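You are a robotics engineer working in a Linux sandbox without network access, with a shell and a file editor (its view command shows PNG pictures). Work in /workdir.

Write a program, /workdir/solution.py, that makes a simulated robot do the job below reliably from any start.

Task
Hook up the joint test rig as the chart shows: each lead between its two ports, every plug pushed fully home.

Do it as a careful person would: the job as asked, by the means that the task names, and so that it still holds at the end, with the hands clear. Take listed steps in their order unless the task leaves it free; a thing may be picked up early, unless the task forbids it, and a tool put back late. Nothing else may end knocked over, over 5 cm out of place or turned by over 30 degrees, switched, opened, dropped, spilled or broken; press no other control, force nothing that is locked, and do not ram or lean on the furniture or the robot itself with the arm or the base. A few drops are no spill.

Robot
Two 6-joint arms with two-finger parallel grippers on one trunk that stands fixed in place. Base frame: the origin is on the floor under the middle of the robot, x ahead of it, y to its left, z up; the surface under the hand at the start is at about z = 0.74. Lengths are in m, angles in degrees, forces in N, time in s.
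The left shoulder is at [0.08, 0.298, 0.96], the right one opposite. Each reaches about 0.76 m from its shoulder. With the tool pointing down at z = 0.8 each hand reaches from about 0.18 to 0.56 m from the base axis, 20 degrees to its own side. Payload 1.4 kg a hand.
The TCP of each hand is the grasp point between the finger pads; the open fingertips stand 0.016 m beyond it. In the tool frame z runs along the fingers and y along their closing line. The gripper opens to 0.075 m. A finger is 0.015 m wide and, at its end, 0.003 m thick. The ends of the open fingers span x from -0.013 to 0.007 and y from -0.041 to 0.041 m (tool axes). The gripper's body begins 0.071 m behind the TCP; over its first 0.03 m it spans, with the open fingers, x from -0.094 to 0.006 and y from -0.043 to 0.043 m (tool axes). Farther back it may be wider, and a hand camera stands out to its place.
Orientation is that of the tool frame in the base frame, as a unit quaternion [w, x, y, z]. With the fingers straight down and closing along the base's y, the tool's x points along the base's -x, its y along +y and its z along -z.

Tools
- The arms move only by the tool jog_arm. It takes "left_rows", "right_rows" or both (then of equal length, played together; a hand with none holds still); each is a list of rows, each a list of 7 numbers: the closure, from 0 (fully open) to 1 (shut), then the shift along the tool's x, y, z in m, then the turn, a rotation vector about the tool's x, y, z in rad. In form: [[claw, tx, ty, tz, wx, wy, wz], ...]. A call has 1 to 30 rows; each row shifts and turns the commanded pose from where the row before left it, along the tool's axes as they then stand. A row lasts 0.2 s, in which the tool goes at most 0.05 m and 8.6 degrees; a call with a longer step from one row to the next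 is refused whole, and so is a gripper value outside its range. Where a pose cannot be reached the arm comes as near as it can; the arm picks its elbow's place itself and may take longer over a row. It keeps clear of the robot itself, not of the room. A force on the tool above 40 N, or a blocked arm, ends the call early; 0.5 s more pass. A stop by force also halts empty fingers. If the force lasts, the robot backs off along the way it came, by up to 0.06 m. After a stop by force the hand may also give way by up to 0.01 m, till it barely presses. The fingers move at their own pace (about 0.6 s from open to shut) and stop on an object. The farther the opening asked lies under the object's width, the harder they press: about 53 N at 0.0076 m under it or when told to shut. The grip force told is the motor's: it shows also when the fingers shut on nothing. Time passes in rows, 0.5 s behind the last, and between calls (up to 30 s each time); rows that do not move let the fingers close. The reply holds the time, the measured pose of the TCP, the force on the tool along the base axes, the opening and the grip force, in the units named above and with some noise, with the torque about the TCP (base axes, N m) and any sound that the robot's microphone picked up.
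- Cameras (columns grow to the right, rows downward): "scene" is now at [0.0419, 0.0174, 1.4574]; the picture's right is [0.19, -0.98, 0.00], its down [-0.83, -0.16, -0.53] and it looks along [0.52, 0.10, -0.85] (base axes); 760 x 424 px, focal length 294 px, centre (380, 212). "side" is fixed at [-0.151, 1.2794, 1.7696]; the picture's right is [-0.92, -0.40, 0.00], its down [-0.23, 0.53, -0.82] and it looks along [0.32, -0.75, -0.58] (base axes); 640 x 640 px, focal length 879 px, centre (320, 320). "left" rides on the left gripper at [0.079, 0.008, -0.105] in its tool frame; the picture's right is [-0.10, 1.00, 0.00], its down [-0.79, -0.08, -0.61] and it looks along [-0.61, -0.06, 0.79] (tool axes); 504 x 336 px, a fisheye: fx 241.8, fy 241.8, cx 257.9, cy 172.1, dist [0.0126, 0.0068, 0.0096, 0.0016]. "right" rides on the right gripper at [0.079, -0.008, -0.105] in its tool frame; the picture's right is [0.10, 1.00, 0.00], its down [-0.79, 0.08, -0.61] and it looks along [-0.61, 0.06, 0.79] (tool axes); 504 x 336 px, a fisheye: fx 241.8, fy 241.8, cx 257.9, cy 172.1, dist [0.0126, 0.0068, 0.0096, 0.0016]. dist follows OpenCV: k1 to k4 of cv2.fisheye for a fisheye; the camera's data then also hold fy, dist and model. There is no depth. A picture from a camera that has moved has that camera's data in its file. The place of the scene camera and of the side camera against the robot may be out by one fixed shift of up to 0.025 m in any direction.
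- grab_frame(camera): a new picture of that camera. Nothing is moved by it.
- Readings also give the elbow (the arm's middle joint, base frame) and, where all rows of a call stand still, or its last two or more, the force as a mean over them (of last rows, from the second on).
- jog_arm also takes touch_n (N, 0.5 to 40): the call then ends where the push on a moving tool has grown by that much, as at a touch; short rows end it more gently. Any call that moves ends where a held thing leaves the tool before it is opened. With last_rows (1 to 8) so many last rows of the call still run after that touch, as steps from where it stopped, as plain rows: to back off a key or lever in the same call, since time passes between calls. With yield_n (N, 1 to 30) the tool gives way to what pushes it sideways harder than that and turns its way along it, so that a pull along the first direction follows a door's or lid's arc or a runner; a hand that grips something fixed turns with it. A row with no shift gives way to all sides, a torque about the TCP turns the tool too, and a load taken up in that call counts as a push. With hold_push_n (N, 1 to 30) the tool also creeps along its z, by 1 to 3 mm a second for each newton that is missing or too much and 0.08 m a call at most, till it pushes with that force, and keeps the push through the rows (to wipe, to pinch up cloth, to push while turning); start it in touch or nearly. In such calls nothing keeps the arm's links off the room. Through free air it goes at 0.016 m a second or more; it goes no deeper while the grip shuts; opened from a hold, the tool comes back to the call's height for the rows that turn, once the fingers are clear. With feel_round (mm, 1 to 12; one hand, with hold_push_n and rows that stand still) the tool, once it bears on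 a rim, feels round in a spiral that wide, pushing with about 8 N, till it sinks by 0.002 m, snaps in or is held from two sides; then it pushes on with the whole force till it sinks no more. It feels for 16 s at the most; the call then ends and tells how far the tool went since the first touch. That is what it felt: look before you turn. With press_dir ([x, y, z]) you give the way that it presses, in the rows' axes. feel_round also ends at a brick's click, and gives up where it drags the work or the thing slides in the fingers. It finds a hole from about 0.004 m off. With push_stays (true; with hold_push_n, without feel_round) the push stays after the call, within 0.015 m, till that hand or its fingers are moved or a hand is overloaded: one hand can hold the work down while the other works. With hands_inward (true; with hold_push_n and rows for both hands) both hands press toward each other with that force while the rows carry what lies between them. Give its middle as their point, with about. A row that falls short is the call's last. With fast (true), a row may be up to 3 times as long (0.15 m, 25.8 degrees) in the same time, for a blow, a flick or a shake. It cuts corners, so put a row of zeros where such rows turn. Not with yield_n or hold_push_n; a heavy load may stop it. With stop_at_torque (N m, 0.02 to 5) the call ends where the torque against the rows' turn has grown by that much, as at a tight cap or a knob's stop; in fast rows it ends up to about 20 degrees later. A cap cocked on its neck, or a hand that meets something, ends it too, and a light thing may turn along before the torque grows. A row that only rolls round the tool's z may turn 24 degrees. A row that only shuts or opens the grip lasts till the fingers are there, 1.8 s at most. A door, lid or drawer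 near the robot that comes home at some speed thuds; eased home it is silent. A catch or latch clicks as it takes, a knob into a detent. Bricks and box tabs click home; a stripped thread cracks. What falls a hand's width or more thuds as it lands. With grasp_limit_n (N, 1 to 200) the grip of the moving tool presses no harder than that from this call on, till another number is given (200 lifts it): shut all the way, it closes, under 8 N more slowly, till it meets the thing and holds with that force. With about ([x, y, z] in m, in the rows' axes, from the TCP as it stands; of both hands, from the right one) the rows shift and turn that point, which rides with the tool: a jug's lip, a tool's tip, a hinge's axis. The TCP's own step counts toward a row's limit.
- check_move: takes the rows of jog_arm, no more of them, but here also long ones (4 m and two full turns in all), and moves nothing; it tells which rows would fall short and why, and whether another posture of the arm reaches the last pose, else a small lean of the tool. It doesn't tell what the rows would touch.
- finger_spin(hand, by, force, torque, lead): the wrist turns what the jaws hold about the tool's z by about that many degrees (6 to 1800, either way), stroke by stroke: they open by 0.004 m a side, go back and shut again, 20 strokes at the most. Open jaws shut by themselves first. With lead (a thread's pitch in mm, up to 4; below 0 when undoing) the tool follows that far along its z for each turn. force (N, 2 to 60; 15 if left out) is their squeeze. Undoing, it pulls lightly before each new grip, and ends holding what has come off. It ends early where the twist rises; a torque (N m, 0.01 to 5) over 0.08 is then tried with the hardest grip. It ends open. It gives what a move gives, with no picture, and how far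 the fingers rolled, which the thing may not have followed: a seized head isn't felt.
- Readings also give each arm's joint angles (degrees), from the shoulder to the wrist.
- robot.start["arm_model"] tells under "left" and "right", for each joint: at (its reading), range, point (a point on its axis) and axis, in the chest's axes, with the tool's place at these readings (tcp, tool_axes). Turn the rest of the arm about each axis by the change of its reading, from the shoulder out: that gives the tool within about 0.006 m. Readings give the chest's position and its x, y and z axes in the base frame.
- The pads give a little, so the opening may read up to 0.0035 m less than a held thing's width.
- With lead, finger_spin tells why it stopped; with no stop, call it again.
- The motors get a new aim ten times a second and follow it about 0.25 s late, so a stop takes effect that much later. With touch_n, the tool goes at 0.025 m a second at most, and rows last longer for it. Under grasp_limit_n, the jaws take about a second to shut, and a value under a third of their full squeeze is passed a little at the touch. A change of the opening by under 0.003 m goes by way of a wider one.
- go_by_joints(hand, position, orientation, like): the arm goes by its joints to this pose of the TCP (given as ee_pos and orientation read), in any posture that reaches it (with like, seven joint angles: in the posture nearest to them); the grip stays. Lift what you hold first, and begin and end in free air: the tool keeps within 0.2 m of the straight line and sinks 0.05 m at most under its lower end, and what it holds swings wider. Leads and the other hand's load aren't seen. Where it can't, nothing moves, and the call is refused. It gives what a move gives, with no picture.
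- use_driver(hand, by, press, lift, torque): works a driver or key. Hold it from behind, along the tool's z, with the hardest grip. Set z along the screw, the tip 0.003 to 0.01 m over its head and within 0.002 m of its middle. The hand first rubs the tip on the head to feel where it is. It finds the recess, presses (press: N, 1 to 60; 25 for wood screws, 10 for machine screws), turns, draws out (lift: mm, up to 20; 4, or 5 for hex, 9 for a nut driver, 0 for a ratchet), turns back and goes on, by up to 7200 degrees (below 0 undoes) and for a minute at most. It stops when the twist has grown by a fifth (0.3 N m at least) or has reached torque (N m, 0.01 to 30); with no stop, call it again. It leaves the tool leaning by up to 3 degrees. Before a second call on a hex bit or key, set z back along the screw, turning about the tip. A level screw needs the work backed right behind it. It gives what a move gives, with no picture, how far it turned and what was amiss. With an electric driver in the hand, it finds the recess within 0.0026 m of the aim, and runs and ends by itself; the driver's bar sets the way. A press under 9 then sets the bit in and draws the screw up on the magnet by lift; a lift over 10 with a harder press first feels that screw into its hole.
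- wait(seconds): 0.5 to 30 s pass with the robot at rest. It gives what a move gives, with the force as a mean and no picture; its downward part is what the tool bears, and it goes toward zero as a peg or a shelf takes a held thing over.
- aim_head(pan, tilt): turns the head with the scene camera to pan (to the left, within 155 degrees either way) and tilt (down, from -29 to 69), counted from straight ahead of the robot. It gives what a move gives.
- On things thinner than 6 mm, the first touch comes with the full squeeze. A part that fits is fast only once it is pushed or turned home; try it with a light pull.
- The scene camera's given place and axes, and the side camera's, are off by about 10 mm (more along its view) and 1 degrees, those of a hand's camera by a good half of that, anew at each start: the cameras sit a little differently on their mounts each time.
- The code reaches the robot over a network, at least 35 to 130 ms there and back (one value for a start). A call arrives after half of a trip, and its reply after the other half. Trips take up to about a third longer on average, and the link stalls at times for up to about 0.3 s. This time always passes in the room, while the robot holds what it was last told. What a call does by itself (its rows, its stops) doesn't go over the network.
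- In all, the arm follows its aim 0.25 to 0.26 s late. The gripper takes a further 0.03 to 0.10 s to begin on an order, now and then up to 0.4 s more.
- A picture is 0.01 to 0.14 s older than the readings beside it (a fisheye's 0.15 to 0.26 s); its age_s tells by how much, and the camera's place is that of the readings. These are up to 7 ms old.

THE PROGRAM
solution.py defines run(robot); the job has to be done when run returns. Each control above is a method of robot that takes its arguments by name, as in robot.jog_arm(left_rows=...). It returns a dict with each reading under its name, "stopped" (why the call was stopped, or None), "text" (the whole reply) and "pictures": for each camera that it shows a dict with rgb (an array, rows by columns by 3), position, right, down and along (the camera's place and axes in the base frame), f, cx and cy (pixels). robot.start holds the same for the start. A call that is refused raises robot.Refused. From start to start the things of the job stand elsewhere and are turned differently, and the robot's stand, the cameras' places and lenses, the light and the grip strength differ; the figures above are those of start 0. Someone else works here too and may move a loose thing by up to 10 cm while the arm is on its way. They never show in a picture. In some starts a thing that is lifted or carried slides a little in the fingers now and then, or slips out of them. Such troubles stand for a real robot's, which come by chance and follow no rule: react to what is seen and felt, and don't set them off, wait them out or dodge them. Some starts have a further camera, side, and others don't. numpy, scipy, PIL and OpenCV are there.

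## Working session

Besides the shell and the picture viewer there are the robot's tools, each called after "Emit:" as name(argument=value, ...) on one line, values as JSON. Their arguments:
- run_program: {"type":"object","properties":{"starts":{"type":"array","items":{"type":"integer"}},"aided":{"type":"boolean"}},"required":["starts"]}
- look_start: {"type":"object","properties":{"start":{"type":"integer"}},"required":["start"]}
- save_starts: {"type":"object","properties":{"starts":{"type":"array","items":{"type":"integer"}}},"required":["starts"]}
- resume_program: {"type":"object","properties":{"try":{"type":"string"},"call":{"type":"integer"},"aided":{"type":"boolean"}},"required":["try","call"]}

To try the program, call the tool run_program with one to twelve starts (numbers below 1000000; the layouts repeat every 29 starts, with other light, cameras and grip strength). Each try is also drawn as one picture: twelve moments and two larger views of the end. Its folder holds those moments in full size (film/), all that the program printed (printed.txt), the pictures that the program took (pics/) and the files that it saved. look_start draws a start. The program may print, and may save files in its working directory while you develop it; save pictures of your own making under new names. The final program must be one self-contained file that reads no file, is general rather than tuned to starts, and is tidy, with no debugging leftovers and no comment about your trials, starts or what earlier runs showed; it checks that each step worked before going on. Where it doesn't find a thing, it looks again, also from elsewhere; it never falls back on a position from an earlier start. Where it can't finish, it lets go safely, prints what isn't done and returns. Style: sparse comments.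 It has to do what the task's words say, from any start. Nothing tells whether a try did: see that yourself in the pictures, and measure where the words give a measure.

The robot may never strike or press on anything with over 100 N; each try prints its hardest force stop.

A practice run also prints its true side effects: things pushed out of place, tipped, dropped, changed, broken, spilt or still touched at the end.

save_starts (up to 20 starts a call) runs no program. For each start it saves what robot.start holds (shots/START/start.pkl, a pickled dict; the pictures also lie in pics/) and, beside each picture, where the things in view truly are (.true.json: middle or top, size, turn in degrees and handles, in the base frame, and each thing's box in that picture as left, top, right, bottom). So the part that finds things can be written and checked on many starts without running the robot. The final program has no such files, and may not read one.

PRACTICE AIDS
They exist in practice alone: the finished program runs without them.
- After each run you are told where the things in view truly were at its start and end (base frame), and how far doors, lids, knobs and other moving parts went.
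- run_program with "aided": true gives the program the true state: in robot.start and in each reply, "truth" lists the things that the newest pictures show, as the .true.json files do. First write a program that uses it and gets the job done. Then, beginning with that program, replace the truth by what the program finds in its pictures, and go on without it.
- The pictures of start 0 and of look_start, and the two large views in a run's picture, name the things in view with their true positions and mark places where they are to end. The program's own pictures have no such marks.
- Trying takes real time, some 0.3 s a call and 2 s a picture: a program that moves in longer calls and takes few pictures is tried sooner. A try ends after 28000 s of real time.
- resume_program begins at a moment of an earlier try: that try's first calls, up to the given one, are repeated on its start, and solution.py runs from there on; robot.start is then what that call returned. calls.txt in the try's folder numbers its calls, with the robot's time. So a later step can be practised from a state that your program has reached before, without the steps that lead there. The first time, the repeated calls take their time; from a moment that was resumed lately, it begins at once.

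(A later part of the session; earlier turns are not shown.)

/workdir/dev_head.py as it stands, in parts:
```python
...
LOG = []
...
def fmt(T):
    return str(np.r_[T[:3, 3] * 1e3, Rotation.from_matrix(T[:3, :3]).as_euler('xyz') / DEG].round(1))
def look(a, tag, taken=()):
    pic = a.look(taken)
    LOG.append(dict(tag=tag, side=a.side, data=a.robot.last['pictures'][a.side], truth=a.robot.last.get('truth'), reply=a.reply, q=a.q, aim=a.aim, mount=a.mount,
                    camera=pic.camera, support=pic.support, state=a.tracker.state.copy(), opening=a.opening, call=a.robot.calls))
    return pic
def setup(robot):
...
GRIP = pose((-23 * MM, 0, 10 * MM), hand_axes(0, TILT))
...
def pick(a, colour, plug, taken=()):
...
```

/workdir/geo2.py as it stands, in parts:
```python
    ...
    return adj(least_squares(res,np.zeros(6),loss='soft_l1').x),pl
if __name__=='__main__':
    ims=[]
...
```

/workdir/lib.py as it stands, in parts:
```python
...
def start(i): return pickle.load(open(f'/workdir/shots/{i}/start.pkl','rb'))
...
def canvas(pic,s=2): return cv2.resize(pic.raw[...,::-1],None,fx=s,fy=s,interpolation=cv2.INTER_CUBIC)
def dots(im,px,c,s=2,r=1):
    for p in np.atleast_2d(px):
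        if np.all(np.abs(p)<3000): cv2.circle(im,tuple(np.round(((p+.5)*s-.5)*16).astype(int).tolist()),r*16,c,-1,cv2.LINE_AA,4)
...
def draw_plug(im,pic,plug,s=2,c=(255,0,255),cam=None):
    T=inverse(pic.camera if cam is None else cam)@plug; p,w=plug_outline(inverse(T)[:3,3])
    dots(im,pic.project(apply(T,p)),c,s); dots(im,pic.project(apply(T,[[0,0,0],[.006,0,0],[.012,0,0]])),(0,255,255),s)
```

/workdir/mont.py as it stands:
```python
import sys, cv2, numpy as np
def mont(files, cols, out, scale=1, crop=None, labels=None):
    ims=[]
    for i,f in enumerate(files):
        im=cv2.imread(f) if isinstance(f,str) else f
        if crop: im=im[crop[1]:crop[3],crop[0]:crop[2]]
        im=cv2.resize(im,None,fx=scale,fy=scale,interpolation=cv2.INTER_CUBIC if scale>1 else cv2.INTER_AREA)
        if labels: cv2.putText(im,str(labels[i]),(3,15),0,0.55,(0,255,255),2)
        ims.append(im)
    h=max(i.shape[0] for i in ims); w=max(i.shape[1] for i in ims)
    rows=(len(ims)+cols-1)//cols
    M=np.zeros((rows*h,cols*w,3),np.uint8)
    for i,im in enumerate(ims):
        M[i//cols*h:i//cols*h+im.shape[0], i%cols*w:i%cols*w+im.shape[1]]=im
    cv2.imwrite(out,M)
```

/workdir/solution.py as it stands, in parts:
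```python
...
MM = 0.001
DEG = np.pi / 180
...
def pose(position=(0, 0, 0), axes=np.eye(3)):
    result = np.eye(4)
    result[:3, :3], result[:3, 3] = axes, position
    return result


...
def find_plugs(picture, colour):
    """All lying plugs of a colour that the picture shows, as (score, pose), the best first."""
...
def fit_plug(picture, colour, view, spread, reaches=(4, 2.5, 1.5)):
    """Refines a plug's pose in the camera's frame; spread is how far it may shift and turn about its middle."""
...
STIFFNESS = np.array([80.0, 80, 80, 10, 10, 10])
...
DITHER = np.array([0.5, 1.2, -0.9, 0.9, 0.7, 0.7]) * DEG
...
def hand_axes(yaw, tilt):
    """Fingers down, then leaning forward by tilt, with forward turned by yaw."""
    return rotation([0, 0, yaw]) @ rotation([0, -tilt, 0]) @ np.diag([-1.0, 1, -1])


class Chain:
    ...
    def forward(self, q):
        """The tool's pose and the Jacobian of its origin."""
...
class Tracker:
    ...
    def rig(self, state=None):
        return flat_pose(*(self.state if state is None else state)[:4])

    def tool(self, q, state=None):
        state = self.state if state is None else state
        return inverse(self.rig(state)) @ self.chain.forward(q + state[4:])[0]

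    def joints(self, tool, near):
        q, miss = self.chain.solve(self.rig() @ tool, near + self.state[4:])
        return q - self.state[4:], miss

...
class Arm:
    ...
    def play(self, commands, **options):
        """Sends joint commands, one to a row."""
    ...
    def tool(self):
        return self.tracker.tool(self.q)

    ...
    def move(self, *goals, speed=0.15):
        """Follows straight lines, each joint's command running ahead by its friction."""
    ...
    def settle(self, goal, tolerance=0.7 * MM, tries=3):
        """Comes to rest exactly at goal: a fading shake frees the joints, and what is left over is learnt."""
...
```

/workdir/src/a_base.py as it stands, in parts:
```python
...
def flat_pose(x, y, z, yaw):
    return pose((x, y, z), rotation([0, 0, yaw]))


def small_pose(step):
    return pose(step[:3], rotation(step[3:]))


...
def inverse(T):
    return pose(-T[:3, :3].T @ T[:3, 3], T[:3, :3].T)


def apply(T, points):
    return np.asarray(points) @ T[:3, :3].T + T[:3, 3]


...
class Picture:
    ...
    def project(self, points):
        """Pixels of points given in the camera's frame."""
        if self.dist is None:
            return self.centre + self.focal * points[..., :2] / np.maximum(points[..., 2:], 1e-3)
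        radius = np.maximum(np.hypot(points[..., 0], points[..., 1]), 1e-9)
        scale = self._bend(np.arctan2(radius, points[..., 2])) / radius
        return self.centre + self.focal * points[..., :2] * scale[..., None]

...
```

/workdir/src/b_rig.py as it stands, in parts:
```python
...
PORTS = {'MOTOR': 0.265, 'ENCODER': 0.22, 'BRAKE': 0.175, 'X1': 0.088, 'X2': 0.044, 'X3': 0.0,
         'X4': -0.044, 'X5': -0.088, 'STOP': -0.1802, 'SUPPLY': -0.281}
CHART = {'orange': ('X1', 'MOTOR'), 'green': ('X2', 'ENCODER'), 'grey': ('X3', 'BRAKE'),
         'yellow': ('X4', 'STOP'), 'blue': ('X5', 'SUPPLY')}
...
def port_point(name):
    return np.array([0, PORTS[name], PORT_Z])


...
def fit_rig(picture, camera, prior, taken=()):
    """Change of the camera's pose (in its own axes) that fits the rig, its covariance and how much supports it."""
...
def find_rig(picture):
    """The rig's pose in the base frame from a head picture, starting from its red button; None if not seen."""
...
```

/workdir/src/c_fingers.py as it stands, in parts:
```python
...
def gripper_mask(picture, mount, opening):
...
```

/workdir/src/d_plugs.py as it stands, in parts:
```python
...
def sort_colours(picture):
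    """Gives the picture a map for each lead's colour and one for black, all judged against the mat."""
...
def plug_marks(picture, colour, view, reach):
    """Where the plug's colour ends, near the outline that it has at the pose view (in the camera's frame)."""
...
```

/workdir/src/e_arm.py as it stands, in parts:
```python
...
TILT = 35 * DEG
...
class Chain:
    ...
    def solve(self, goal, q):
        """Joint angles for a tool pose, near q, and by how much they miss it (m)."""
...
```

Emit:
run_program(starts=[5], aided=true)

```text
start 5: the program ran to its end; ended at 121 s after 47 calls; force stops 0; side effects: rig orange lead b is still touched; picture: runs/008_start5/film.png
truly, at the start (base frame, m): orange lead middle [0.309, 0.165, 0.745]; orange plug middle [0.44, 0.166, 0.748], turned -107.0 degrees; orange plug middle [0.421, 0.094, 0.748], turned -106.0 degrees; green lead middle [0.271, -0.07, 0.744]; green plug middle [0.405, -0.106, 0.748], turned -121.0 degrees; green plug middle [0.352, -0.166, 0.748], turned -118.0 degrees; grey lead middle [0.256, 0.208, 0.744]; grey plug middle [0.34, 0.312, 0.748], turned -55.0 degrees; grey plug middle [0.372, 0.256, 0.749], turned -49.0 degrees; yellow lead middle [0.307, -0.245, 0.744]; yellow plug middle [0.436, -0.214, 0.748], turned -94.0 degrees; yellow plug middle [0.431, -0.293, 0.748], turned -94.0 degrees; blue lead middle [0.279, -0.031, 0.747]; blue plug middle [0.391, 0.04, 0.748], turned -75.0 degrees; blue plug middle [0.407, -0.027, 0.749], turned -70.0 degrees; manifold middle [0.258, -0.448, 0.746], turned -80.0 degrees
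truly, at the end (base frame, m): orange lead middle [0.338, 0.146, 0.76]; orange plug middle [0.442, 0.169, 0.749], turned -114.0 degrees; orange plug middle [0.478, 0.097, 0.78], turned -91.0 degrees; green lead middle [0.271, -0.07, 0.744]; green plug middle [0.405, -0.106, 0.748], turned -121.0 degrees; green plug middle [0.352, -0.166, 0.748], turned -118.0 degrees; grey lead middle [0.256, 0.206, 0.745]; grey plug middle [0.34, 0.312, 0.748], turned -55.0 degrees; grey plug middle [0.372, 0.255, 0.749], turned -46.0 degrees; yellow lead middle [0.307, -0.245, 0.744]; yellow plug middle [0.436, -0.214, 0.748], turned -94.0 degrees; yellow plug middle [0.431, -0.293, 0.748], turned -94.0 degrees; blue lead middle [0.279, -0.031, 0.747]; blue plug middle [0.391, 0.04, 0.748], turned -75.0 degrees; blue plug middle [0.407, -0.027, 0.749], turned -70.0 degrees; wiring chart middle [0.719, 0.052, 0.873], turned -89.0 degrees
 0.2  0.1 -0.4]
  settled [-16.5  87.9  36.8  -0.2  -0.1   0.1] [-0.08 -0.72 -0.03 -0.44 -0.18 -0.12]
pre 132 0.35 held [-0.1 -1.1  1.6  1.8 -2.3 -1.6] plug [-17.7  87.5  36.9   0.2   0.2  -0.5] F [-0.7 -0.6 -1.1]
  settled [-18.3  89.2  33.9   0.1   0.3  -0. ] [-0.2  -1.06 -0.1  -0.11 -0.05 -0.06]
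pre 127 0.36 held [-0.8 -1.   1.8  2.  -1.8 -1.7] plug [-19.6  88.9  33.7   0.3   0.8  -0. ] F [ 1.1 -0.6 -0.8]
clock: 102.7
left_ee_pos: [0.469, 0.099, 0.7862]
left_orientation: [0.225, -0.058, 0.972, -0.041]
left_ft_force: [-10.9, 1.4, 6.8]
left_mean force: [-6.66, 0.64, 2.92]
left_torque: [-0.01, -0.16, 0.02]
left_gripper_width: 0.0161
left_grip_force: 52.3
left_joint angles: [26.5, 37.9, 0.0, 101.6, 15.4, 98.6, 31.4]
left_elbow: [0.2221, 0.2191, 1.1664]
right_ee_pos: [0.2786, -0.4202, 0.9989]
right_orientation: [0.079, 0.003, 0.997, 0.002]
right_ft_force: [0.8, 1.1, 0.6]
right_mean force: [0.49, -0.04, 0.13]
right_torque: [0.04, 0.05, -0.03]
right_gripper_width: 0.075
right_grip_force: 0.1
right_joint angles: [-27.2, -3.6, 0.0, 102.9, 72.7, 85.7, -26.5]
right_elbow: [0.0633, -0.3027, 1.2252]
left joints allow a turn about the tool's z of: [150.0, -80.0]
chest position: [-0.0003, -0.0001, 0.9601]
chest axes: [[1.0, 0.0, 0.0003], [0.0, 1.0, 0.0], [-0.0003, 0.0, 1.0]]
head pan, tilt: [-0.1, 54.9]
push 129 0.35 held [-1.1 -0.6  1.6  1.7 -2.  -0.9] plug [-5.7 87.6 38.4  0.5  6.  -1.3] F [-10.9   1.4   6.8]
clock: 120.5
left_ee_pos: [0.4711, 0.0972, 0.7905]
left_orientation: [0.172, -0.054, 0.983, -0.024]
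left_ft_force: [-11.4, 1.5, 1.2]
left_mean force: [-9.79, 0.78, 4.44]
left_torque: [-0.04, -0.12, 0.03]
left_gripper_width: 0.0161
left_grip_force: 51.7
left_joint angles: [26.0, 42.0, 0.0, 91.2, 28.0, 97.1, 31.1]
left_elbow: [0.233, 0.2123, 1.1562]
right_ee_pos: [0.2786, -0.4202, 0.999]
right_orientation: [0.079, 0.003, 0.997, 0.002]
right_ft_force: [1.3, 0.3, -0.8]
right_mean force: [0.42, -0.1, 0.11]
right_torque: [0.0, 0.03, -0.01]
right_gripper_width: 0.075
right_grip_force: 0.0
right_joint angles: [-27.2, -3.7, 0.0, 102.9, 72.7, 85.7, -26.5]
right_elbow: [0.0633, -0.3027, 1.2252]
left joints allow a turn about the tool's z of: [150.0, -80.0]
the left tool went since the first touch: [0.0019, -0.0004, 0.0031]
chest position: [-0.0002, -0.0001, 0.9601]
chest axes: [[1.0, 0.0, 0.0002], [0.0, 1.0, 0.0], [-0.0002, 0.0, 1.0]]
head pan, tilt: [-0.1, 54.9]
feel 137 0.37 held [-1.3 -0.7  1.7  1.8 -2.  -1.1] plug [-5.4 87.5 39.4  2.5 12.6 -1.6] F [-11.4   1.5   1.2]
```

```bash
cd /workdir; head -14 runs/008_start5/printed.txt; cat > show.py <<'E'
from lib import *
def load(e):
    pic=Picture(e['data']); pic.free &= 1-cv2.dilate(gripper_mask(pic,e['mount'],e['opening']),np.ones((5,5),np.uint8)); pic.camera=e['camera']; pic.support=e['support']; sort_colours(pic); return pic
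if __name__=='__main__':
    L=pickle.load(open(glob.glob(f'runs/{sys.argv[1]}*/log.pkl')[0],'rb')); s=float(sys.argv[3]) if len(sys.argv)>3 else 4
    idx=eval(sys.argv[2]); ims=[]
    for k in idx:
        e=L[k]; pic=load(e); im=canvas(pic,s)
        if 'view' in e:
            draw_plug(im,pic,pic.camera@e['view'],s); m,_=plug_marks(pic,e['colour'],e['view'],1.5); dots(im,m.pixels,(0,255,0),s)
        dots(im,pic.project(apply(inverse(pic.camera),np.array([port_point(n) for n in PORTS]))),(255,255,0),s,2)
        if s>2:
            u=(pic.project(apply(inverse(e['mount']),[0,0,.01]))*s).astype(int); im=im[u[1]-200:u[1]+200,u[0]-200:u[0]+200].copy()
        im=im[::-1,::-1].copy(); cv2.putText(im,f"{k} {e['tag']}",(2,15),0,.55,(255,255,0)); ims.append(im)
    mont(ims,4 if s>2 else 3,'v/a.png')
E
python show.py 008 "[1,3,4,5,6,7,9,11,12,13]"
```

```text
hover 94 0.85 0.84 [-59.5  81.3   9.   -0.8  -1.5 -16.6] tool [-5.6 10.8 20.   1.8  1.3  0.2]
hover 99 0.85 0.93 [-59.2  82.    8.9   1.9  -1.2 -15.4] tool [ 0.5 -2.2 24.2 -0.   0.2 -1.3]
hover 83 0.85 0.93 [-59.6  81.9   9.5  -0.   -1.3 -16.2] tool [-0.5 -0.1 10.2 -0.   0.3  0.8]
down [-2.6  0.5  0.6  0.3  0.5  0.1] [-2.7  1.4  4. ]
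shut 0.0161 51.6 [-0.2  0.3  0.2]
lifted 106 0.33 held [ 2.1 -0.3  0.9  0.3 -2.7  0. ] plug [-56.7  79.9  48.6   0.4  -2.8 -16.2] F [-0.5  0.2 -0.4]
pre 128 0.35 held [ 1.9 -0.3  0.9  0.6 -2.8  0.3] plug [-45.5  90.3  35.6   0.2   0.1   0.2] F [-0.1 -0.5 -0.2]
  settled [-45.9  87.5  36.9  -0.   -0.1   0.1] [-0.   -0.48 -0.21 -0.21 -0.04 -0.03]
pre 118 0.33 held [ 1.8 -0.3  0.9  0.7 -2.6  0.2] plug [-46.   87.7  36.4   0.1   0.1   0.2] F [ 0.4  0.3 -0.5]
  settled [-24.5  88.   36.5  -0.1  -0.    0.1] [-0.   -0.98 -0.08 -0.18 -0.3  -0.13]
pre 117 0.33 held [ 1.1 -0.8  1.2  1.5 -2.7 -1. ] plug [-26.2  86.3  36.3   0.8  -0.1  -1.3] F [ 0.2  0.1 -0.4]
  settled [-16.5  87.9  36.8  -0.2  -0.1   0.1] [-0.08 -0.72 -0.03 -0.44 -0.18 -0.12]
pre 132 0.35 held [-0.1 -1.1  1.6  1.8 -2.3 -1.6] plug [-17.7  87.5  36.9   0.2   0.2  -0.5] F [-0.7 -0.6 -1.1]
  settled [-18.3  89.2  33.9   0.1   0.3  -0. ] [-0.2  -1.06 -0.1  -0.11 -0.05 -0.06]
```

View /workdir/v/a.png

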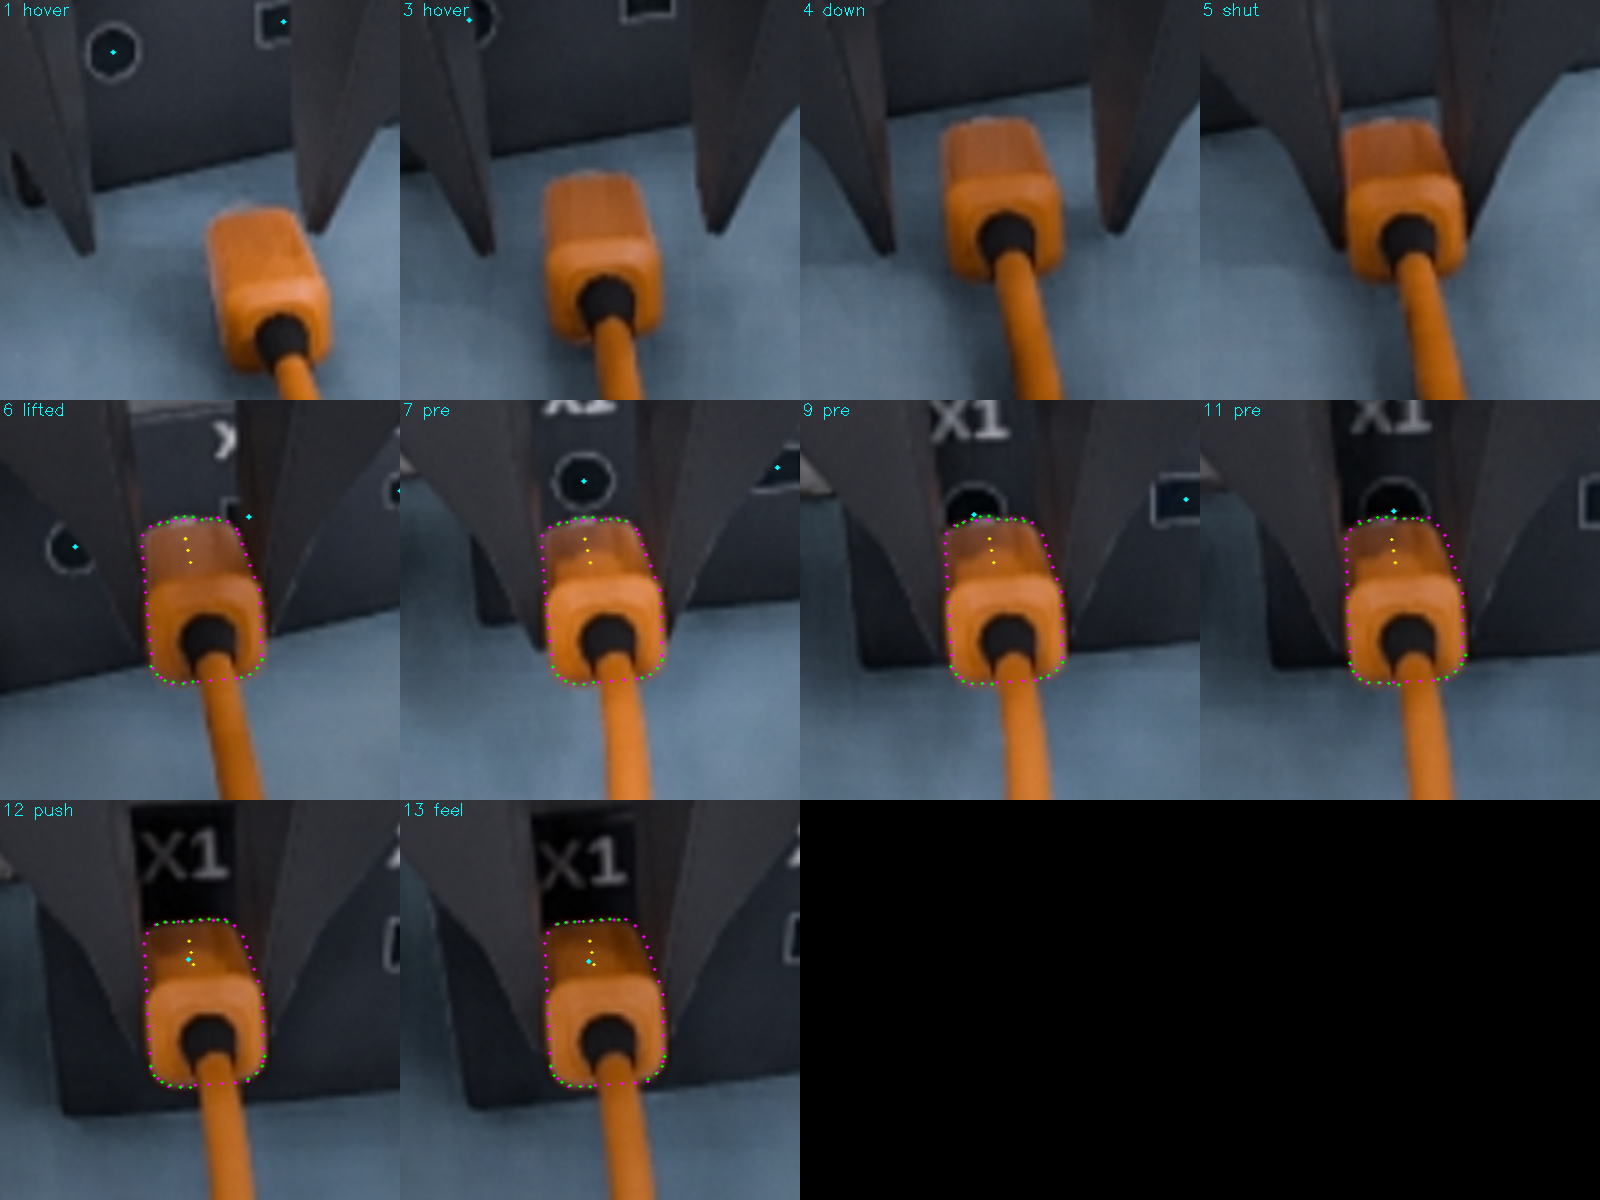

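```bash
cd /workdir; cat >> dev_head.py <<'E'
def pushq(a, plug, held, f, near=None):
    q, miss = a.tracker.joints(plug @ inverse(held), a.aim)
    T, J = a.chain.forward(q + a.tracker.state[4:])
    F = a.tracker.rig()[:3, :3] @ np.array(f, float)
    return q, J.T @ np.r_[F, np.cross(T[:3, :3] @ apply(held, [6 * MM, 0, 0]), F)] / STIFFNESS
def heard(r):
    known = ('clock', 'left', 'right', 'chest', 'head')
    return [l for l in r['text'].split('\n') if not l.startswith(known)]
def measure(a, colour, held, tag, taken=()):
    pic = look(a, tag, taken)
    v = inverse(a.mount) @ held
    LOG[-1]['view'] = v; LOG[-1]['colour'] = colour
    print(tag, round(pic.support), 'plug', fmt(pic.camera @ v), 'F', a.force, heard(a.reply))
    return held, pic
E
cat > dev1.py <<'E'
def main(robot):
    L, R = setup(robot); a = L
    a.claw = 1; a.move(pose((-0.2, 0.15, 0.17), hand_axes(0, 0))); pic = look(a, 'survey')
    colour, port = 'orange', 'X1'
    plugs = find_plugs(pic, colour); plug = min([p for _, p in plugs[:2]], key=lambda p: p[1, 3])
    held = pick(a, colour, plug)
    pic = a.look(); pic.free[:] = 1
    v, sh = fit_plug(pic, colour, inverse(a.mount) @ held, [2*MM,.5*MM,2*MM,1*DEG,2*DEG,1*DEG]); held = a.mount @ v; print(sh, fmt(GRIP @ held))
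    goal = pose(port_point(port))
    a.move(pose((-0.03, 0, 0)) @ goal @ inverse(held))
    for d in (-0.02, -0.02):
        held, pic = measure(a, colour, held, 'pre')
        t = pose((d, 0, 0)) @ goal @ inverse(held)
        a.move(t, speed=.05); a.settle(t); print('  settled', fmt(a.tool() @ held), a.bias / DEG)
    held, pic = measure(a, colour, held, 'pre')
    for d0, d1, f0, f1 in ((-20, -12, 0, 1), (-12, -6, 1, 2), (-6, 0, 2, 3), (0, 0, 3, 6), (0, 0, 6, 10), (0, 0, 10, 15), (0, 0, 15, 20), (0, 0, 20, 0), (0, 0, 0, -5), (0, 0, -5, 0)):
        cmds = []
        for k, s in enumerate(np.linspace(0, 1, 10)):
            q, ff = pushq(a, pose(((d0 + s * (d1 - d0)) * MM, 0, 0)) @ goal, held, [f0 + s * (f1 - f0), 0, 0])
            cmds.append(q + ff + a.bias + (-1) ** k * DITHER * (1.3 - .5 * s))
        a.aim = q
        a.play(cmds + [q + ff + a.bias] * 2)
        measure(a, colour, held, f'{d1} {f1}')
    print(a.reply.keys())
    a.claw = 0.6; a.play([a.aim + a.bias] * 4); look(a, 'open')
    a.move(pose((-0.02, 0, 0.03)) @ a.tool()); look(a, 'away')
E
cat src/*.py dev_head.py dev1.py > solution.py
```

```text
(no output)
```

Emit:
run_program(starts=[5], aided=true)

```text
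start 5: the program crashed; ended at 89 s after 44 calls; force stops 0; side effects: rig orange lead b is still touched; picture: runs/009_start5/film.png
truly, at the start (base frame, m): orange lead middle [0.309, 0.165, 0.745]; orange plug middle [0.44, 0.166, 0.748], turned -107.0 degrees; orange plug middle [0.421, 0.094, 0.748], turned -106.0 degrees; green lead middle [0.271, -0.07, 0.744]; green plug middle [0.405, -0.106, 0.748], turned -121.0 degrees; green plug middle [0.352, -0.166, 0.748], turned -118.0 degrees; grey lead middle [0.256, 0.208, 0.744]; grey plug middle [0.34, 0.312, 0.748], turned -55.0 degrees; grey plug middle [0.372, 0.256, 0.749], turned -49.0 degrees; yellow lead middle [0.307, -0.245, 0.744]; yellow plug middle [0.436, -0.214, 0.748], turned -94.0 degrees; yellow plug middle [0.431, -0.293, 0.748], turned -94.0 degrees; blue lead middle [0.279, -0.031, 0.747]; blue plug middle [0.391, 0.04, 0.748], turned -75.0 degrees; blue plug middle [0.407, -0.027, 0.749], turned -70.0 degrees; manifold middle [0.258, -0.448, 0.746], turned -80.0 degrees
truly, at the end (base frame, m): orange lead middle [0.338, 0.147, 0.754]; orange plug middle [0.442, 0.168, 0.748], turned -114.0 degrees; orange plug middle [0.48, 0.097, 0.776], turned -90.0 degrees; green lead middle [0.271, -0.07, 0.744]; green plug middle [0.405, -0.106, 0.748], turned -121.0 degrees; green plug middle [0.352, -0.166, 0.748], turned -118.0 degrees; grey lead middle [0.256, 0.206, 0.744]; grey plug middle [0.34, 0.312, 0.748], turned -55.0 degrees; grey plug middle [0.372, 0.255, 0.749], turned -46.0 degrees; yellow lead middle [0.307, -0.245, 0.744]; yellow plug middle [0.436, -0.214, 0.748], turned -94.0 degrees; yellow plug middle [0.431, -0.293, 0.748], turned -94.0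 degrees; blue lead middle [0.279, -0.031, 0.747]; blue plug middle [0.391, 0.04, 0.748], turned -75.0 degrees; blue plug middle [0.407, -0.027, 0.749], turned -70.0 degrees; wiring chart middle [0.719, 0.052, 0.873], turned -89.0 degrees
hover 94 0.87 0.86 [-59.8  81.5   9.1  -0.3  -1.7 -16.5] tool [-5.  11.1 20.7  1.9  1.1  0.3]
hover 98 0.83 0.93 [-59.4  81.9   9.    1.4  -1.7 -15.7] tool [ 0.  -0.7 23.6  0.1  0.3 -0.8]
hover 83 0.84 0.93 [-60.   82.    9.6  -0.5  -0.9 -16.3] tool [ 0.9 -0.6 11.1 -0.1  0.1  0.4]
down [-2.5  0.3  0.7  0.3  0.5 -0.2] [-3.5  2.   6.7]
shut 0.0159 52.4 [-0.2 -0.5  0.4]
0.9245283018867925 [ 0.7 -0.2  1.4  0.4 -1.5  0.2]
pre 125 plug [-32.   86.9  35.8  -0.1   0.4  -0.5] F [ 0.3 -0.3  0.1] []
  settled [-20.2  87.5  37.5  -0.1  -0.2  -0. ] [-0.23 -0.05 -0.27 -0.15  0.17 -0.19]
pre 126 plug [-20.2  88.3  36.9   0.   -0.2   0.2] F [-1.3 -0.1 -0.6] []
  settled [-19.2  88.7  35.6   0.1  -0.1   0.2] [-0.   -0.45 -0.23  0.23 -0.26 -0.09]
pre 129 plug [-18.8  89.4  35.3   0.2  -0.1   0.4] F [-0.1 -0.1 -0.2] []
-12 1 130 plug [-13.9  89.7  38.6   0.1  -0.5   0.4] F [-2.2  0.8 -0.5] []
-6 2 127 plug [-10.8  87.9  41.7   0.1  -0.1   0. ] F [-4.9  0.6  0.1] []
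0 3 126 plug [-10.7  87.9  39.3   0.4   0.9  -0.4] F [-7.6  0.3  1.6] []
0 6 129 plug [-6.3 88.1 37.2  0.3  0.8 -0.2] F [-5.4 -0.6 -1.3] []
0 10 127 plug [-3.2 88.  37.   0.   0.3 -0. ] F [-8.4  0.  -2.8] []
Traceback (most recent call last):
  File "solution.py", line 798, in run
    try: main(robot)
         ~~~~^^^^^^^
  File "solution.py", line 862, in main
    a.play(cmds + [q + ff + a.bias] * 2)
    ~~~~~~^^^^^^^^^^^^^^^^^^^^^^^^^^^^^^
  File "solution.py", line 725, in play
    raise Trouble(self.reply['stopped'])
<run_path>.Trouble: stopped in row 12 (left hand): the arm was blocked; the commanded pose is now the measured one
```

```bash
cd /workdir; python - <<'E'
s=open('dev1.py').read()
s=s.replace("((-20, -12, 0, 1), (-12, -6, 1, 2), (-6, 0, 2, 3), (0, 0, 3, 6), (0, 0, 6, 10), (0, 0, 10, 15), (0, 0, 15, 20), (0, 0, 20, 0), (0, 0, 0, -5), (0, 0, -5, 0))","((-20, -12, 0, 0), (-12, -6, 0, 0), (-6, 0, 0, 0), (0, 0, 0, 3), (0, 0, 3, 6), (0, 0, 6, 8), (0, 0, 8, 10), (0, 0, 10, 11), (0, 0, 11, 12), (0, 0, 12, 13), (0, 0, 13, 14), (0, 0, 14, 16), (0, 0, 16, 0), (0, 0, 0, -3), (0, 0, -3, -6), (0, 0, -6, 0))")
s=s.replace("        a.play(cmds + [q + ff + a.bias] * 2)\n","""        try: a.play(cmds + [q + ff + a.bias] * 2)
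        except Trouble as e: print(e)
        print('   err', fmt(inverse(a.reading) @ a.chain.forward(q + ff + a.bias)[0]), (q + ff + a.bias - a.q) / DEG, a.reply.get('left_mean force'))
""")
open('dev1.py','w').write(s)
E
cat src/*.py dev_head.py dev1.py > solution.py
```

```text
(no output)
```

Emit:
run_program(starts=[5], aided=true)

```text
start 5: the program ran to its end; ended at 128 s after 69 calls; force stops 0; side effects: none; picture: runs/010_start5/film.png
truly, at the start (base frame, m): orange lead middle [0.309, 0.165, 0.745]; orange plug middle [0.44, 0.166, 0.748], turned -107.0 degrees; orange plug middle [0.421, 0.094, 0.748], turned -106.0 degrees; green lead middle [0.271, -0.07, 0.744]; green plug middle [0.405, -0.106, 0.748], turned -121.0 degrees; green plug middle [0.352, -0.166, 0.748], turned -118.0 degrees; grey lead middle [0.256, 0.208, 0.744]; grey plug middle [0.34, 0.312, 0.748], turned -55.0 degrees; grey plug middle [0.372, 0.256, 0.749], turned -49.0 degrees; yellow lead middle [0.307, -0.245, 0.744]; yellow plug middle [0.436, -0.214, 0.748], turned -94.0 degrees; yellow plug middle [0.431, -0.293, 0.748], turned -94.0 degrees; blue lead middle [0.279, -0.031, 0.747]; blue plug middle [0.391, 0.04, 0.748], turned -75.0 degrees; blue plug middle [0.407, -0.027, 0.749], turned -70.0 degrees; manifold middle [0.258, -0.448, 0.746], turned -80.0 degrees
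truly, at the end (base frame, m): orange lead middle [0.341, 0.146, 0.754]; orange plug middle [0.442, 0.168, 0.748], turned -114.0 degrees; orange plug middle [0.484, 0.097, 0.775], turned -90.0 degrees; green lead middle [0.271, -0.07, 0.744]; green plug middle [0.405, -0.106, 0.748], turned -121.0 degrees; green plug middle [0.352, -0.166, 0.748], turned -118.0 degrees; grey lead middle [0.256, 0.206, 0.744]; grey plug middle [0.34, 0.312, 0.748], turned -55.0 degrees; grey plug middle [0.372, 0.255, 0.749], turned -46.0 degrees; yellow lead middle [0.307, -0.245, 0.744]; yellow plug middle [0.436, -0.214, 0.748], turned -94.0 degrees; yellow plug middle [0.431, -0.293, 0.748], turned -94.0 degrees; blue lead middle [0.279, -0.031, 0.747]; blue plug middle [0.391, 0.04, 0.748], turned -75.0 degrees; blue plug middle [0.407, -0.027, 0.749], turned -70.0 degrees; manifold middle [0.258, -0.448, 0.746], turned -80.0 degrees
.48 -14.88   5.41   0.14] None
0 12 130 plug [-2.5 88.1 36.9 -0.   0.3 -0.1] F [-2.2 -1.4  2.6] ['stops so far: 1', 'stopped in row 12 (left hand): the arm was blocked; the commanded pose is now the measured one']
stopped in row 14 (left hand): the arm was blocked; the commanded pose is now the measured one
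   err [-108.2  -23.3  -12.1    5.9  -20.    -7.7] [ -1.76  -1.47  -3.75 -15.49   5.64  -0.06] None
0 13 129 plug [-2.2 88.  36.9 -0.1  0.1  0.1] F [-2.   1.1  3.6] ['stops so far: 2', 'stopped in row 14 (left hand): the arm was blocked; the commanded pose is now the measured one']
stopped in row 14 (left hand): the arm was blocked; the commanded pose is now the measured one
   err [-115.7  -24.5  -14.4    6.4  -21.3   -8.3] [ -1.88  -1.62  -3.96 -16.59   6.04  -0.2 ] None
0 14 129 plug [-1.9 88.  36.9 -0.1  0.1  0.1] F [-1.7 -0.1  3.3] ['stops so far: 3', 'stopped in row 14 (left hand): the arm was blocked; the commanded pose is now the measured one']
stopped in row 14 (left hand): the arm was blocked; the commanded pose is now the measured one
   err [-127.8  -26.9  -19.8    7.1  -23.5   -9.4] [ -1.89  -2.09  -4.36 -17.92   6.93  -0.1 ] None
0 16 129 plug [ 2.  88.  36.8 -0.5 -0.5  0.3] F [-2.  -0.1  2.2] ['heard: snap', 'stops so far: 4', 'stopped in row 14 (left hand): the arm was blocked; the commanded pose is now the measured one']
   err [-1.8 -1.4 -2.4 -0.1 -0.1  0.2] [ 0.15 -0.31 -0.38  0.7   0.17 -0.04] None
0 0 130 plug [ 1.9 87.9 36.8 -0.4 -0.6  0.4] F [-1.1 -0.5 -0.8] ['stops so far: 4']
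   err [20.4  5.  -4.4 -1.   4.4  1.4] [ 0.49 -0.    0.33  4.12 -1.17 -0.17] None
0 -3 128 plug [ 1.8 88.  36.8 -0.3 -0.6  0.4] F [ 2.7  0.2 -1.7] ['stops so far: 4']
   err [43.2 10.4 -7.8 -1.7  8.9  2.6] [ 1.05  0.36  1.11  7.4  -2.49 -0.15] None
0 -6 129 plug [ 1.8 88.  36.8 -0.3 -0.5  0.5] F [ 6.7  0.1 -0.7] ['stops so far: 4']
   err [ 1.3 -2.3 -2.9  0.3  0.4  0.7] [ 0.33 -0.34 -0.16  0.8  -0.29 -0.38] None
0 0 130 plug [ 2.  87.9 36.8 -0.3 -0.6  0.5] F [ 1.8 -0.2 -2.5] ['stops so far: 4']
dict_keys(['stopped', 'text', 'clock', 'left_ee_pos', 'left_orientation', 'left_ft_force', 'left_torque', 'left_gripper_width', 'left_grip_force', 'left_joint angles', 'left_elbow', 'right_ee_pos', 'right_orientation', 'right_ft_force', 'right_torque', 'right_gripper_width', 'right_grip_force', 'right_joint angles', 'right_elbow', "left joints allow a turn about the tool's z of", 'chest position', 'chest axes', 'head pan, tilt', 'stops so far', 'truth', 'pictures'])
```

```bash
cd /workdir; tail -n +11 runs/010_start5/printed.txt | head -22
```

```text
pre 129 plug [-18.9  89.8  35.3   0.1   0.1   0.4] F [-0.5  0.  -1.1] []
   err [-5.9 -4.4  0.8  0.5 -0.3 -0.1] [-0.04  0.44 -1.41  0.41 -0.27 -0.1 ] None
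-12 0 125 plug [-16.8  88.9  36.9   0.2  -0.2   0. ] F [-1.   1.  -0.5] []
   err [-4.4 -2.   4.1  0.3 -0.2 -0.2] [-0.29  0.96 -1.27 -0.11 -0.31 -0.17] None
-6 0 127 plug [-11.   87.2  41.3   0.1  -0.4  -0.2] F [-2.2  0.3  1. ] []
   err [-9.8 -3.3  4.1  0.5 -1.3 -0.5] [-0.34  0.84 -1.37 -0.98  0.08 -0.15] None
0 0 129 plug [-9.7 88.  37.7  0.3  0.8 -0.3] F [-3.2  0.  -0.3] []
   err [-31.3  -8.6   2.3   1.7  -6.   -1.9] [-0.59  0.03 -1.23 -5.06  1.42 -0.08] None
0 3 125 plug [-7.8 88.2 37.1  0.5  1.  -0.3] F [-2.8 -0.4 -1.6] []
   err [-54.4 -13.5  -0.1   2.8 -10.3  -3.4] [-0.94 -0.38 -1.99 -8.23  2.76 -0.03] None
0 6 130 plug [-6.6 88.1 37.1  0.4  0.9 -0.3] F [-5.4  0.6 -2.3] []
   err [-68.6 -16.4  -3.6   3.5 -12.8  -4.5] [-1.16 -0.9  -2.38 -9.93  3.42 -0.01] None
0 8 129 plug [-3.8 88.1 36.9  0.3  0.3 -0.1] F [-7.4  0.  -2.1] []
   err [-84.3 -19.6  -6.6   4.3 -15.7  -5.7] [ -1.33  -1.13  -2.93 -12.12   4.45   0.01] None
0 10 129 plug [-3.2 88.1 36.9  0.2  0.3 -0.1] F [-9.2 -0.6 -2.6] []
   err [-92.2 -21.1  -8.    4.8 -17.2  -6.3] [ -1.45  -1.19  -3.24 -13.24   4.92  -0.01] None
0 11 130 plug [-2.8 88.  36.9  0.   0.2 -0. ] F [-10.3   1.   -1.6] []
stopped in row 12 (left hand): the arm was blocked; the commanded pose is now the measured one
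   err [-103.   -22.7  -11.2    5.6  -19.1   -7.4] [ -1.64  -1.45  -3.48 -14.88   5.41   0.14] None
0 12 130 plug [-2.5 88.1 36.9 -0.   0.3 -0.1] F [-2.2 -1.4  2.6] ['stops so far: 1', 'stopped in row 12 (left hand): the arm was blocked; the commanded pose is now the measured one']
stopped in row 14 (left hand): the arm was blocked; the commanded pose is now the measured one
   err [-108.2  -23.3  -12.1    5.9  -20.    -7.7] [ -1.76  -1.47  -3.75 -15.49   5.64  -0.06] None
```

```bash
cd /workdir; cat > t11.py <<'E'
from lib import *
s=start(0)
for i in (0,5,6,9,16,28):
    log=pickle.load(open(f'runs/007_start{i}/log.pkl','rb')); print(i,log['shots'][7][8][:4]*[1e3,1e3,1e3,1/DEG])
ch=Chain(s,'left'); print(ch.limits.T/DEG)
GRIP = pose((-23 * MM, 0, 10 * MM), hand_axes(0, TILT))
q0=np.radians([0,30,100,30,90,0])
for x in (0.55,0.5,0.42,0.34):
  print('x',x, 'y from -0.25 step .05')
  for yaw in (-135,-90,-60,-30,0,30,60,90,135):
    if x==.55 and yaw: continue
    row=''
    for y in np.arange(-.25,.5,.05):
        g=flat_pose(x,y,.748+.028*(x==.55),yaw*DEG)@GRIP; q=q0.copy(); q[0]=np.arctan2(y-.3,x-.08); q[5]=q[0]-yaw*DEG
        q,m=ch.solve(g,q); q2,m2=ch.solve(pose((0,0,.06))@g,q)
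        row+=f'{q[2]/DEG:4.0f}' if max(m,m2)<1e-3 else '   .'
    print(f'{yaw:5d}',row)
E
python t11.py; ls runs/010_start5/film
```

```text
0 [520.08 111.   742.46   0.67]
5 [496.94  21.   740.48   1.15]
6 [540.07   8.74 742.93   0.24]
9 [531.23 111.75 739.01   0.45]
16 [543.12  65.97 740.92   0.84]
28 [538.43  10.94 741.52   0.23]
[[-148.  -88.    2.  -88.    2. -118.]
 [ 173.  118.  175.   88.  178.  118.]]
x 0.55 y from -0.25 step .05
    0    .   .   .   .  54  71  84  93 100 105 108 109 108 105 100
x 0.5 y from -0.25 step .05
 -135    .   .   .   .   .   .   .   .   .   .   .   .   .   .   .
  -90    .   .   .  46  62  73  79  84  85  85  82  78  70  59   .
  -60    .   .  51  69  82  91  99 104 106 107 106 102  97  89  78
  -30    .   .  50  71  85  96 105 111 116 119 120 118 115 110 102
    0    .   .   .  53  73  88  99 108 115 120 123 124 123 120 115
   30    .   .   .   .  36  64  80  92 102 110 115 118 120 119 116
   60    .   .   .   .   .   .  42  64  78  89  97 102 106 107 106
   90    .   .   .   .   .   .   .   .   .  59  70  78  83  85  85
  135    .   .   .   .   .   .   .   .   .   .   .   .   .   .   .
x 0.42 y from -0.25 step .05
 -135    .   .   .   .   .   .   .   .   .   .   .   .   .   .   .
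  -90    .  45  67  81  92 100 106 110 112 112 109 105  98   .   .
  -60    .  61  80  93 104 113 120 126 129 130 128 125 119 111 101
  -30    .  55  76  92 105 115 124 131 137 140 141 139 135 129 121
    0    .   .  54  77  93 106 117 126 134 140 143 144 143 140 134
   30    .   .   .  37  67  85 100 111 121 129 135 139 141 140 137
   60    .   .   .   .   .  52  74  89 101 111 119 125 128 130 129
   90    .   .   .   .   .   .   .   .   .   .  98 105 109 112 112
  135    .   .   .   .   .   .   .   .   .   .   .   .   .   .   .
x 0.34 y from -0.25 step .05
 -135    .   .   .   .   .   .   .   .   .   .   .   .   .   .   .
  -90   52  74  90 102 113 121 127 132 134 133 131 126   .   .   .
  -60   61  81  97 110 121 131 139 145 149 150 148 143 137 128 118
  -30   47  73  91 106 119 130 140 148 154 159 160 158 153 145 136
    0    .  42  71  90 106 119 131 141 150 157 162 163 162 157 150
   30    .   .   .  61  82  99 113 125 136 145 153 158 160 159 154
   60    .   .   .   .   .   .  92 106 118 128 137 143 148 150 149
   90    .   .   .   .   .   .   .   .   .   .   . 126 131 134 134
  135    .   .   .   .   .   .   .   .   .   .   .   .   .   .   .
00_0s.png
01_12s.png
02_20s.png
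03_32s.png
04_45s.png
05_59s.png
06_66s.png
07_80s.png
08_93s.png
09_110s.png
10_117s.png
11_128s.png
```

View /workdir/runs/010_start5/film.png

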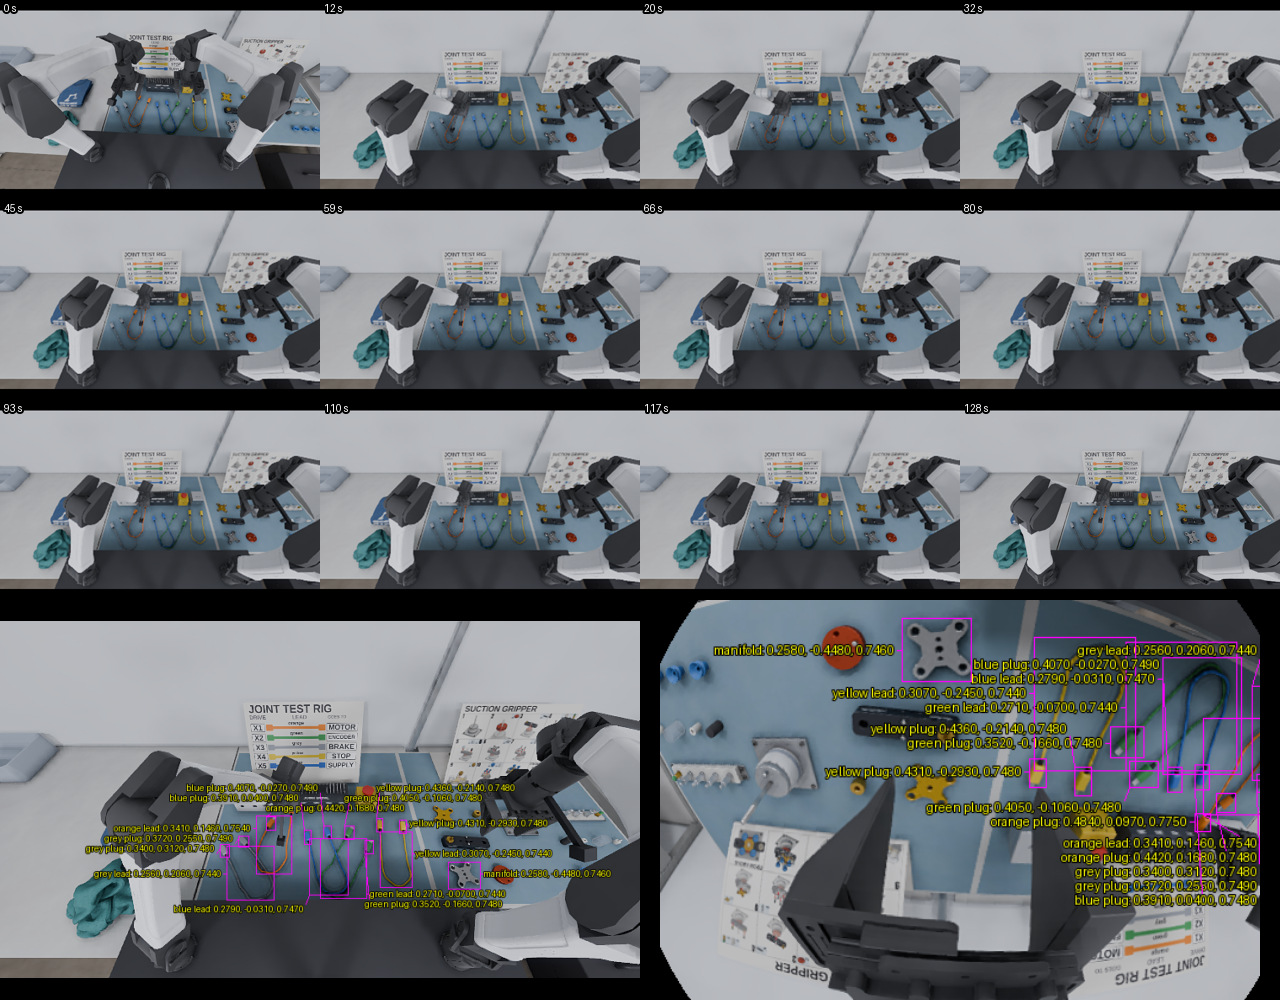

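```bash
cd /workdir; cat > t12.py <<'E'
from lib import *
ims=[]
for i in (0,6,9,28):
    log=pickle.load(open(f'runs/007_start{i}/log.pkl','rb')); pic=Picture(log['scene']['pictures']['scene'])
    t=time.time(); rig=find_rig(pic); t1=time.time()-t; cam=inverse(rig)@pic.given
    x,_,sup=fit_rig(pic,cam,np.diag([8*MM]*3+[1*DEG]*3)**2); pic.camera=cam@small_pose(x); sort_colours(pic); s=3.4
    im=canvas(pic,s); t=time.time()
    for c in CHART:
        for sc,p in find_plugs(pic,c):
            draw_plug(im,pic,p,s); px=pic.project(apply(inverse(pic.camera),p[:3,3]))*s
            cv2.putText(im,f'{c[:4]} {sc:.2f}',(int(px[0])-30,int(px[1])-15),0,.45,(255,255,255))
    print(t1,sup,time.time()-t); u=(pic.project(apply(inverse(pic.camera),[-.1,.0,0]))*s).astype(int); ims.append(im[u[1]-230:u[1]+260,u[0]-460:u[0]+460])
mont(ims,2,'v/a.png')
E
python t12.py
```

```text
0.6871817111968994 92.65503016172806 0.7943873405456543
1.0870780944824219 76.95537552342296 0.8405184745788574
0.8730883598327637 90.4136374057442 0.9748177528381348
0.460982084274292 81.47164356590726 0.8432056903839111
```

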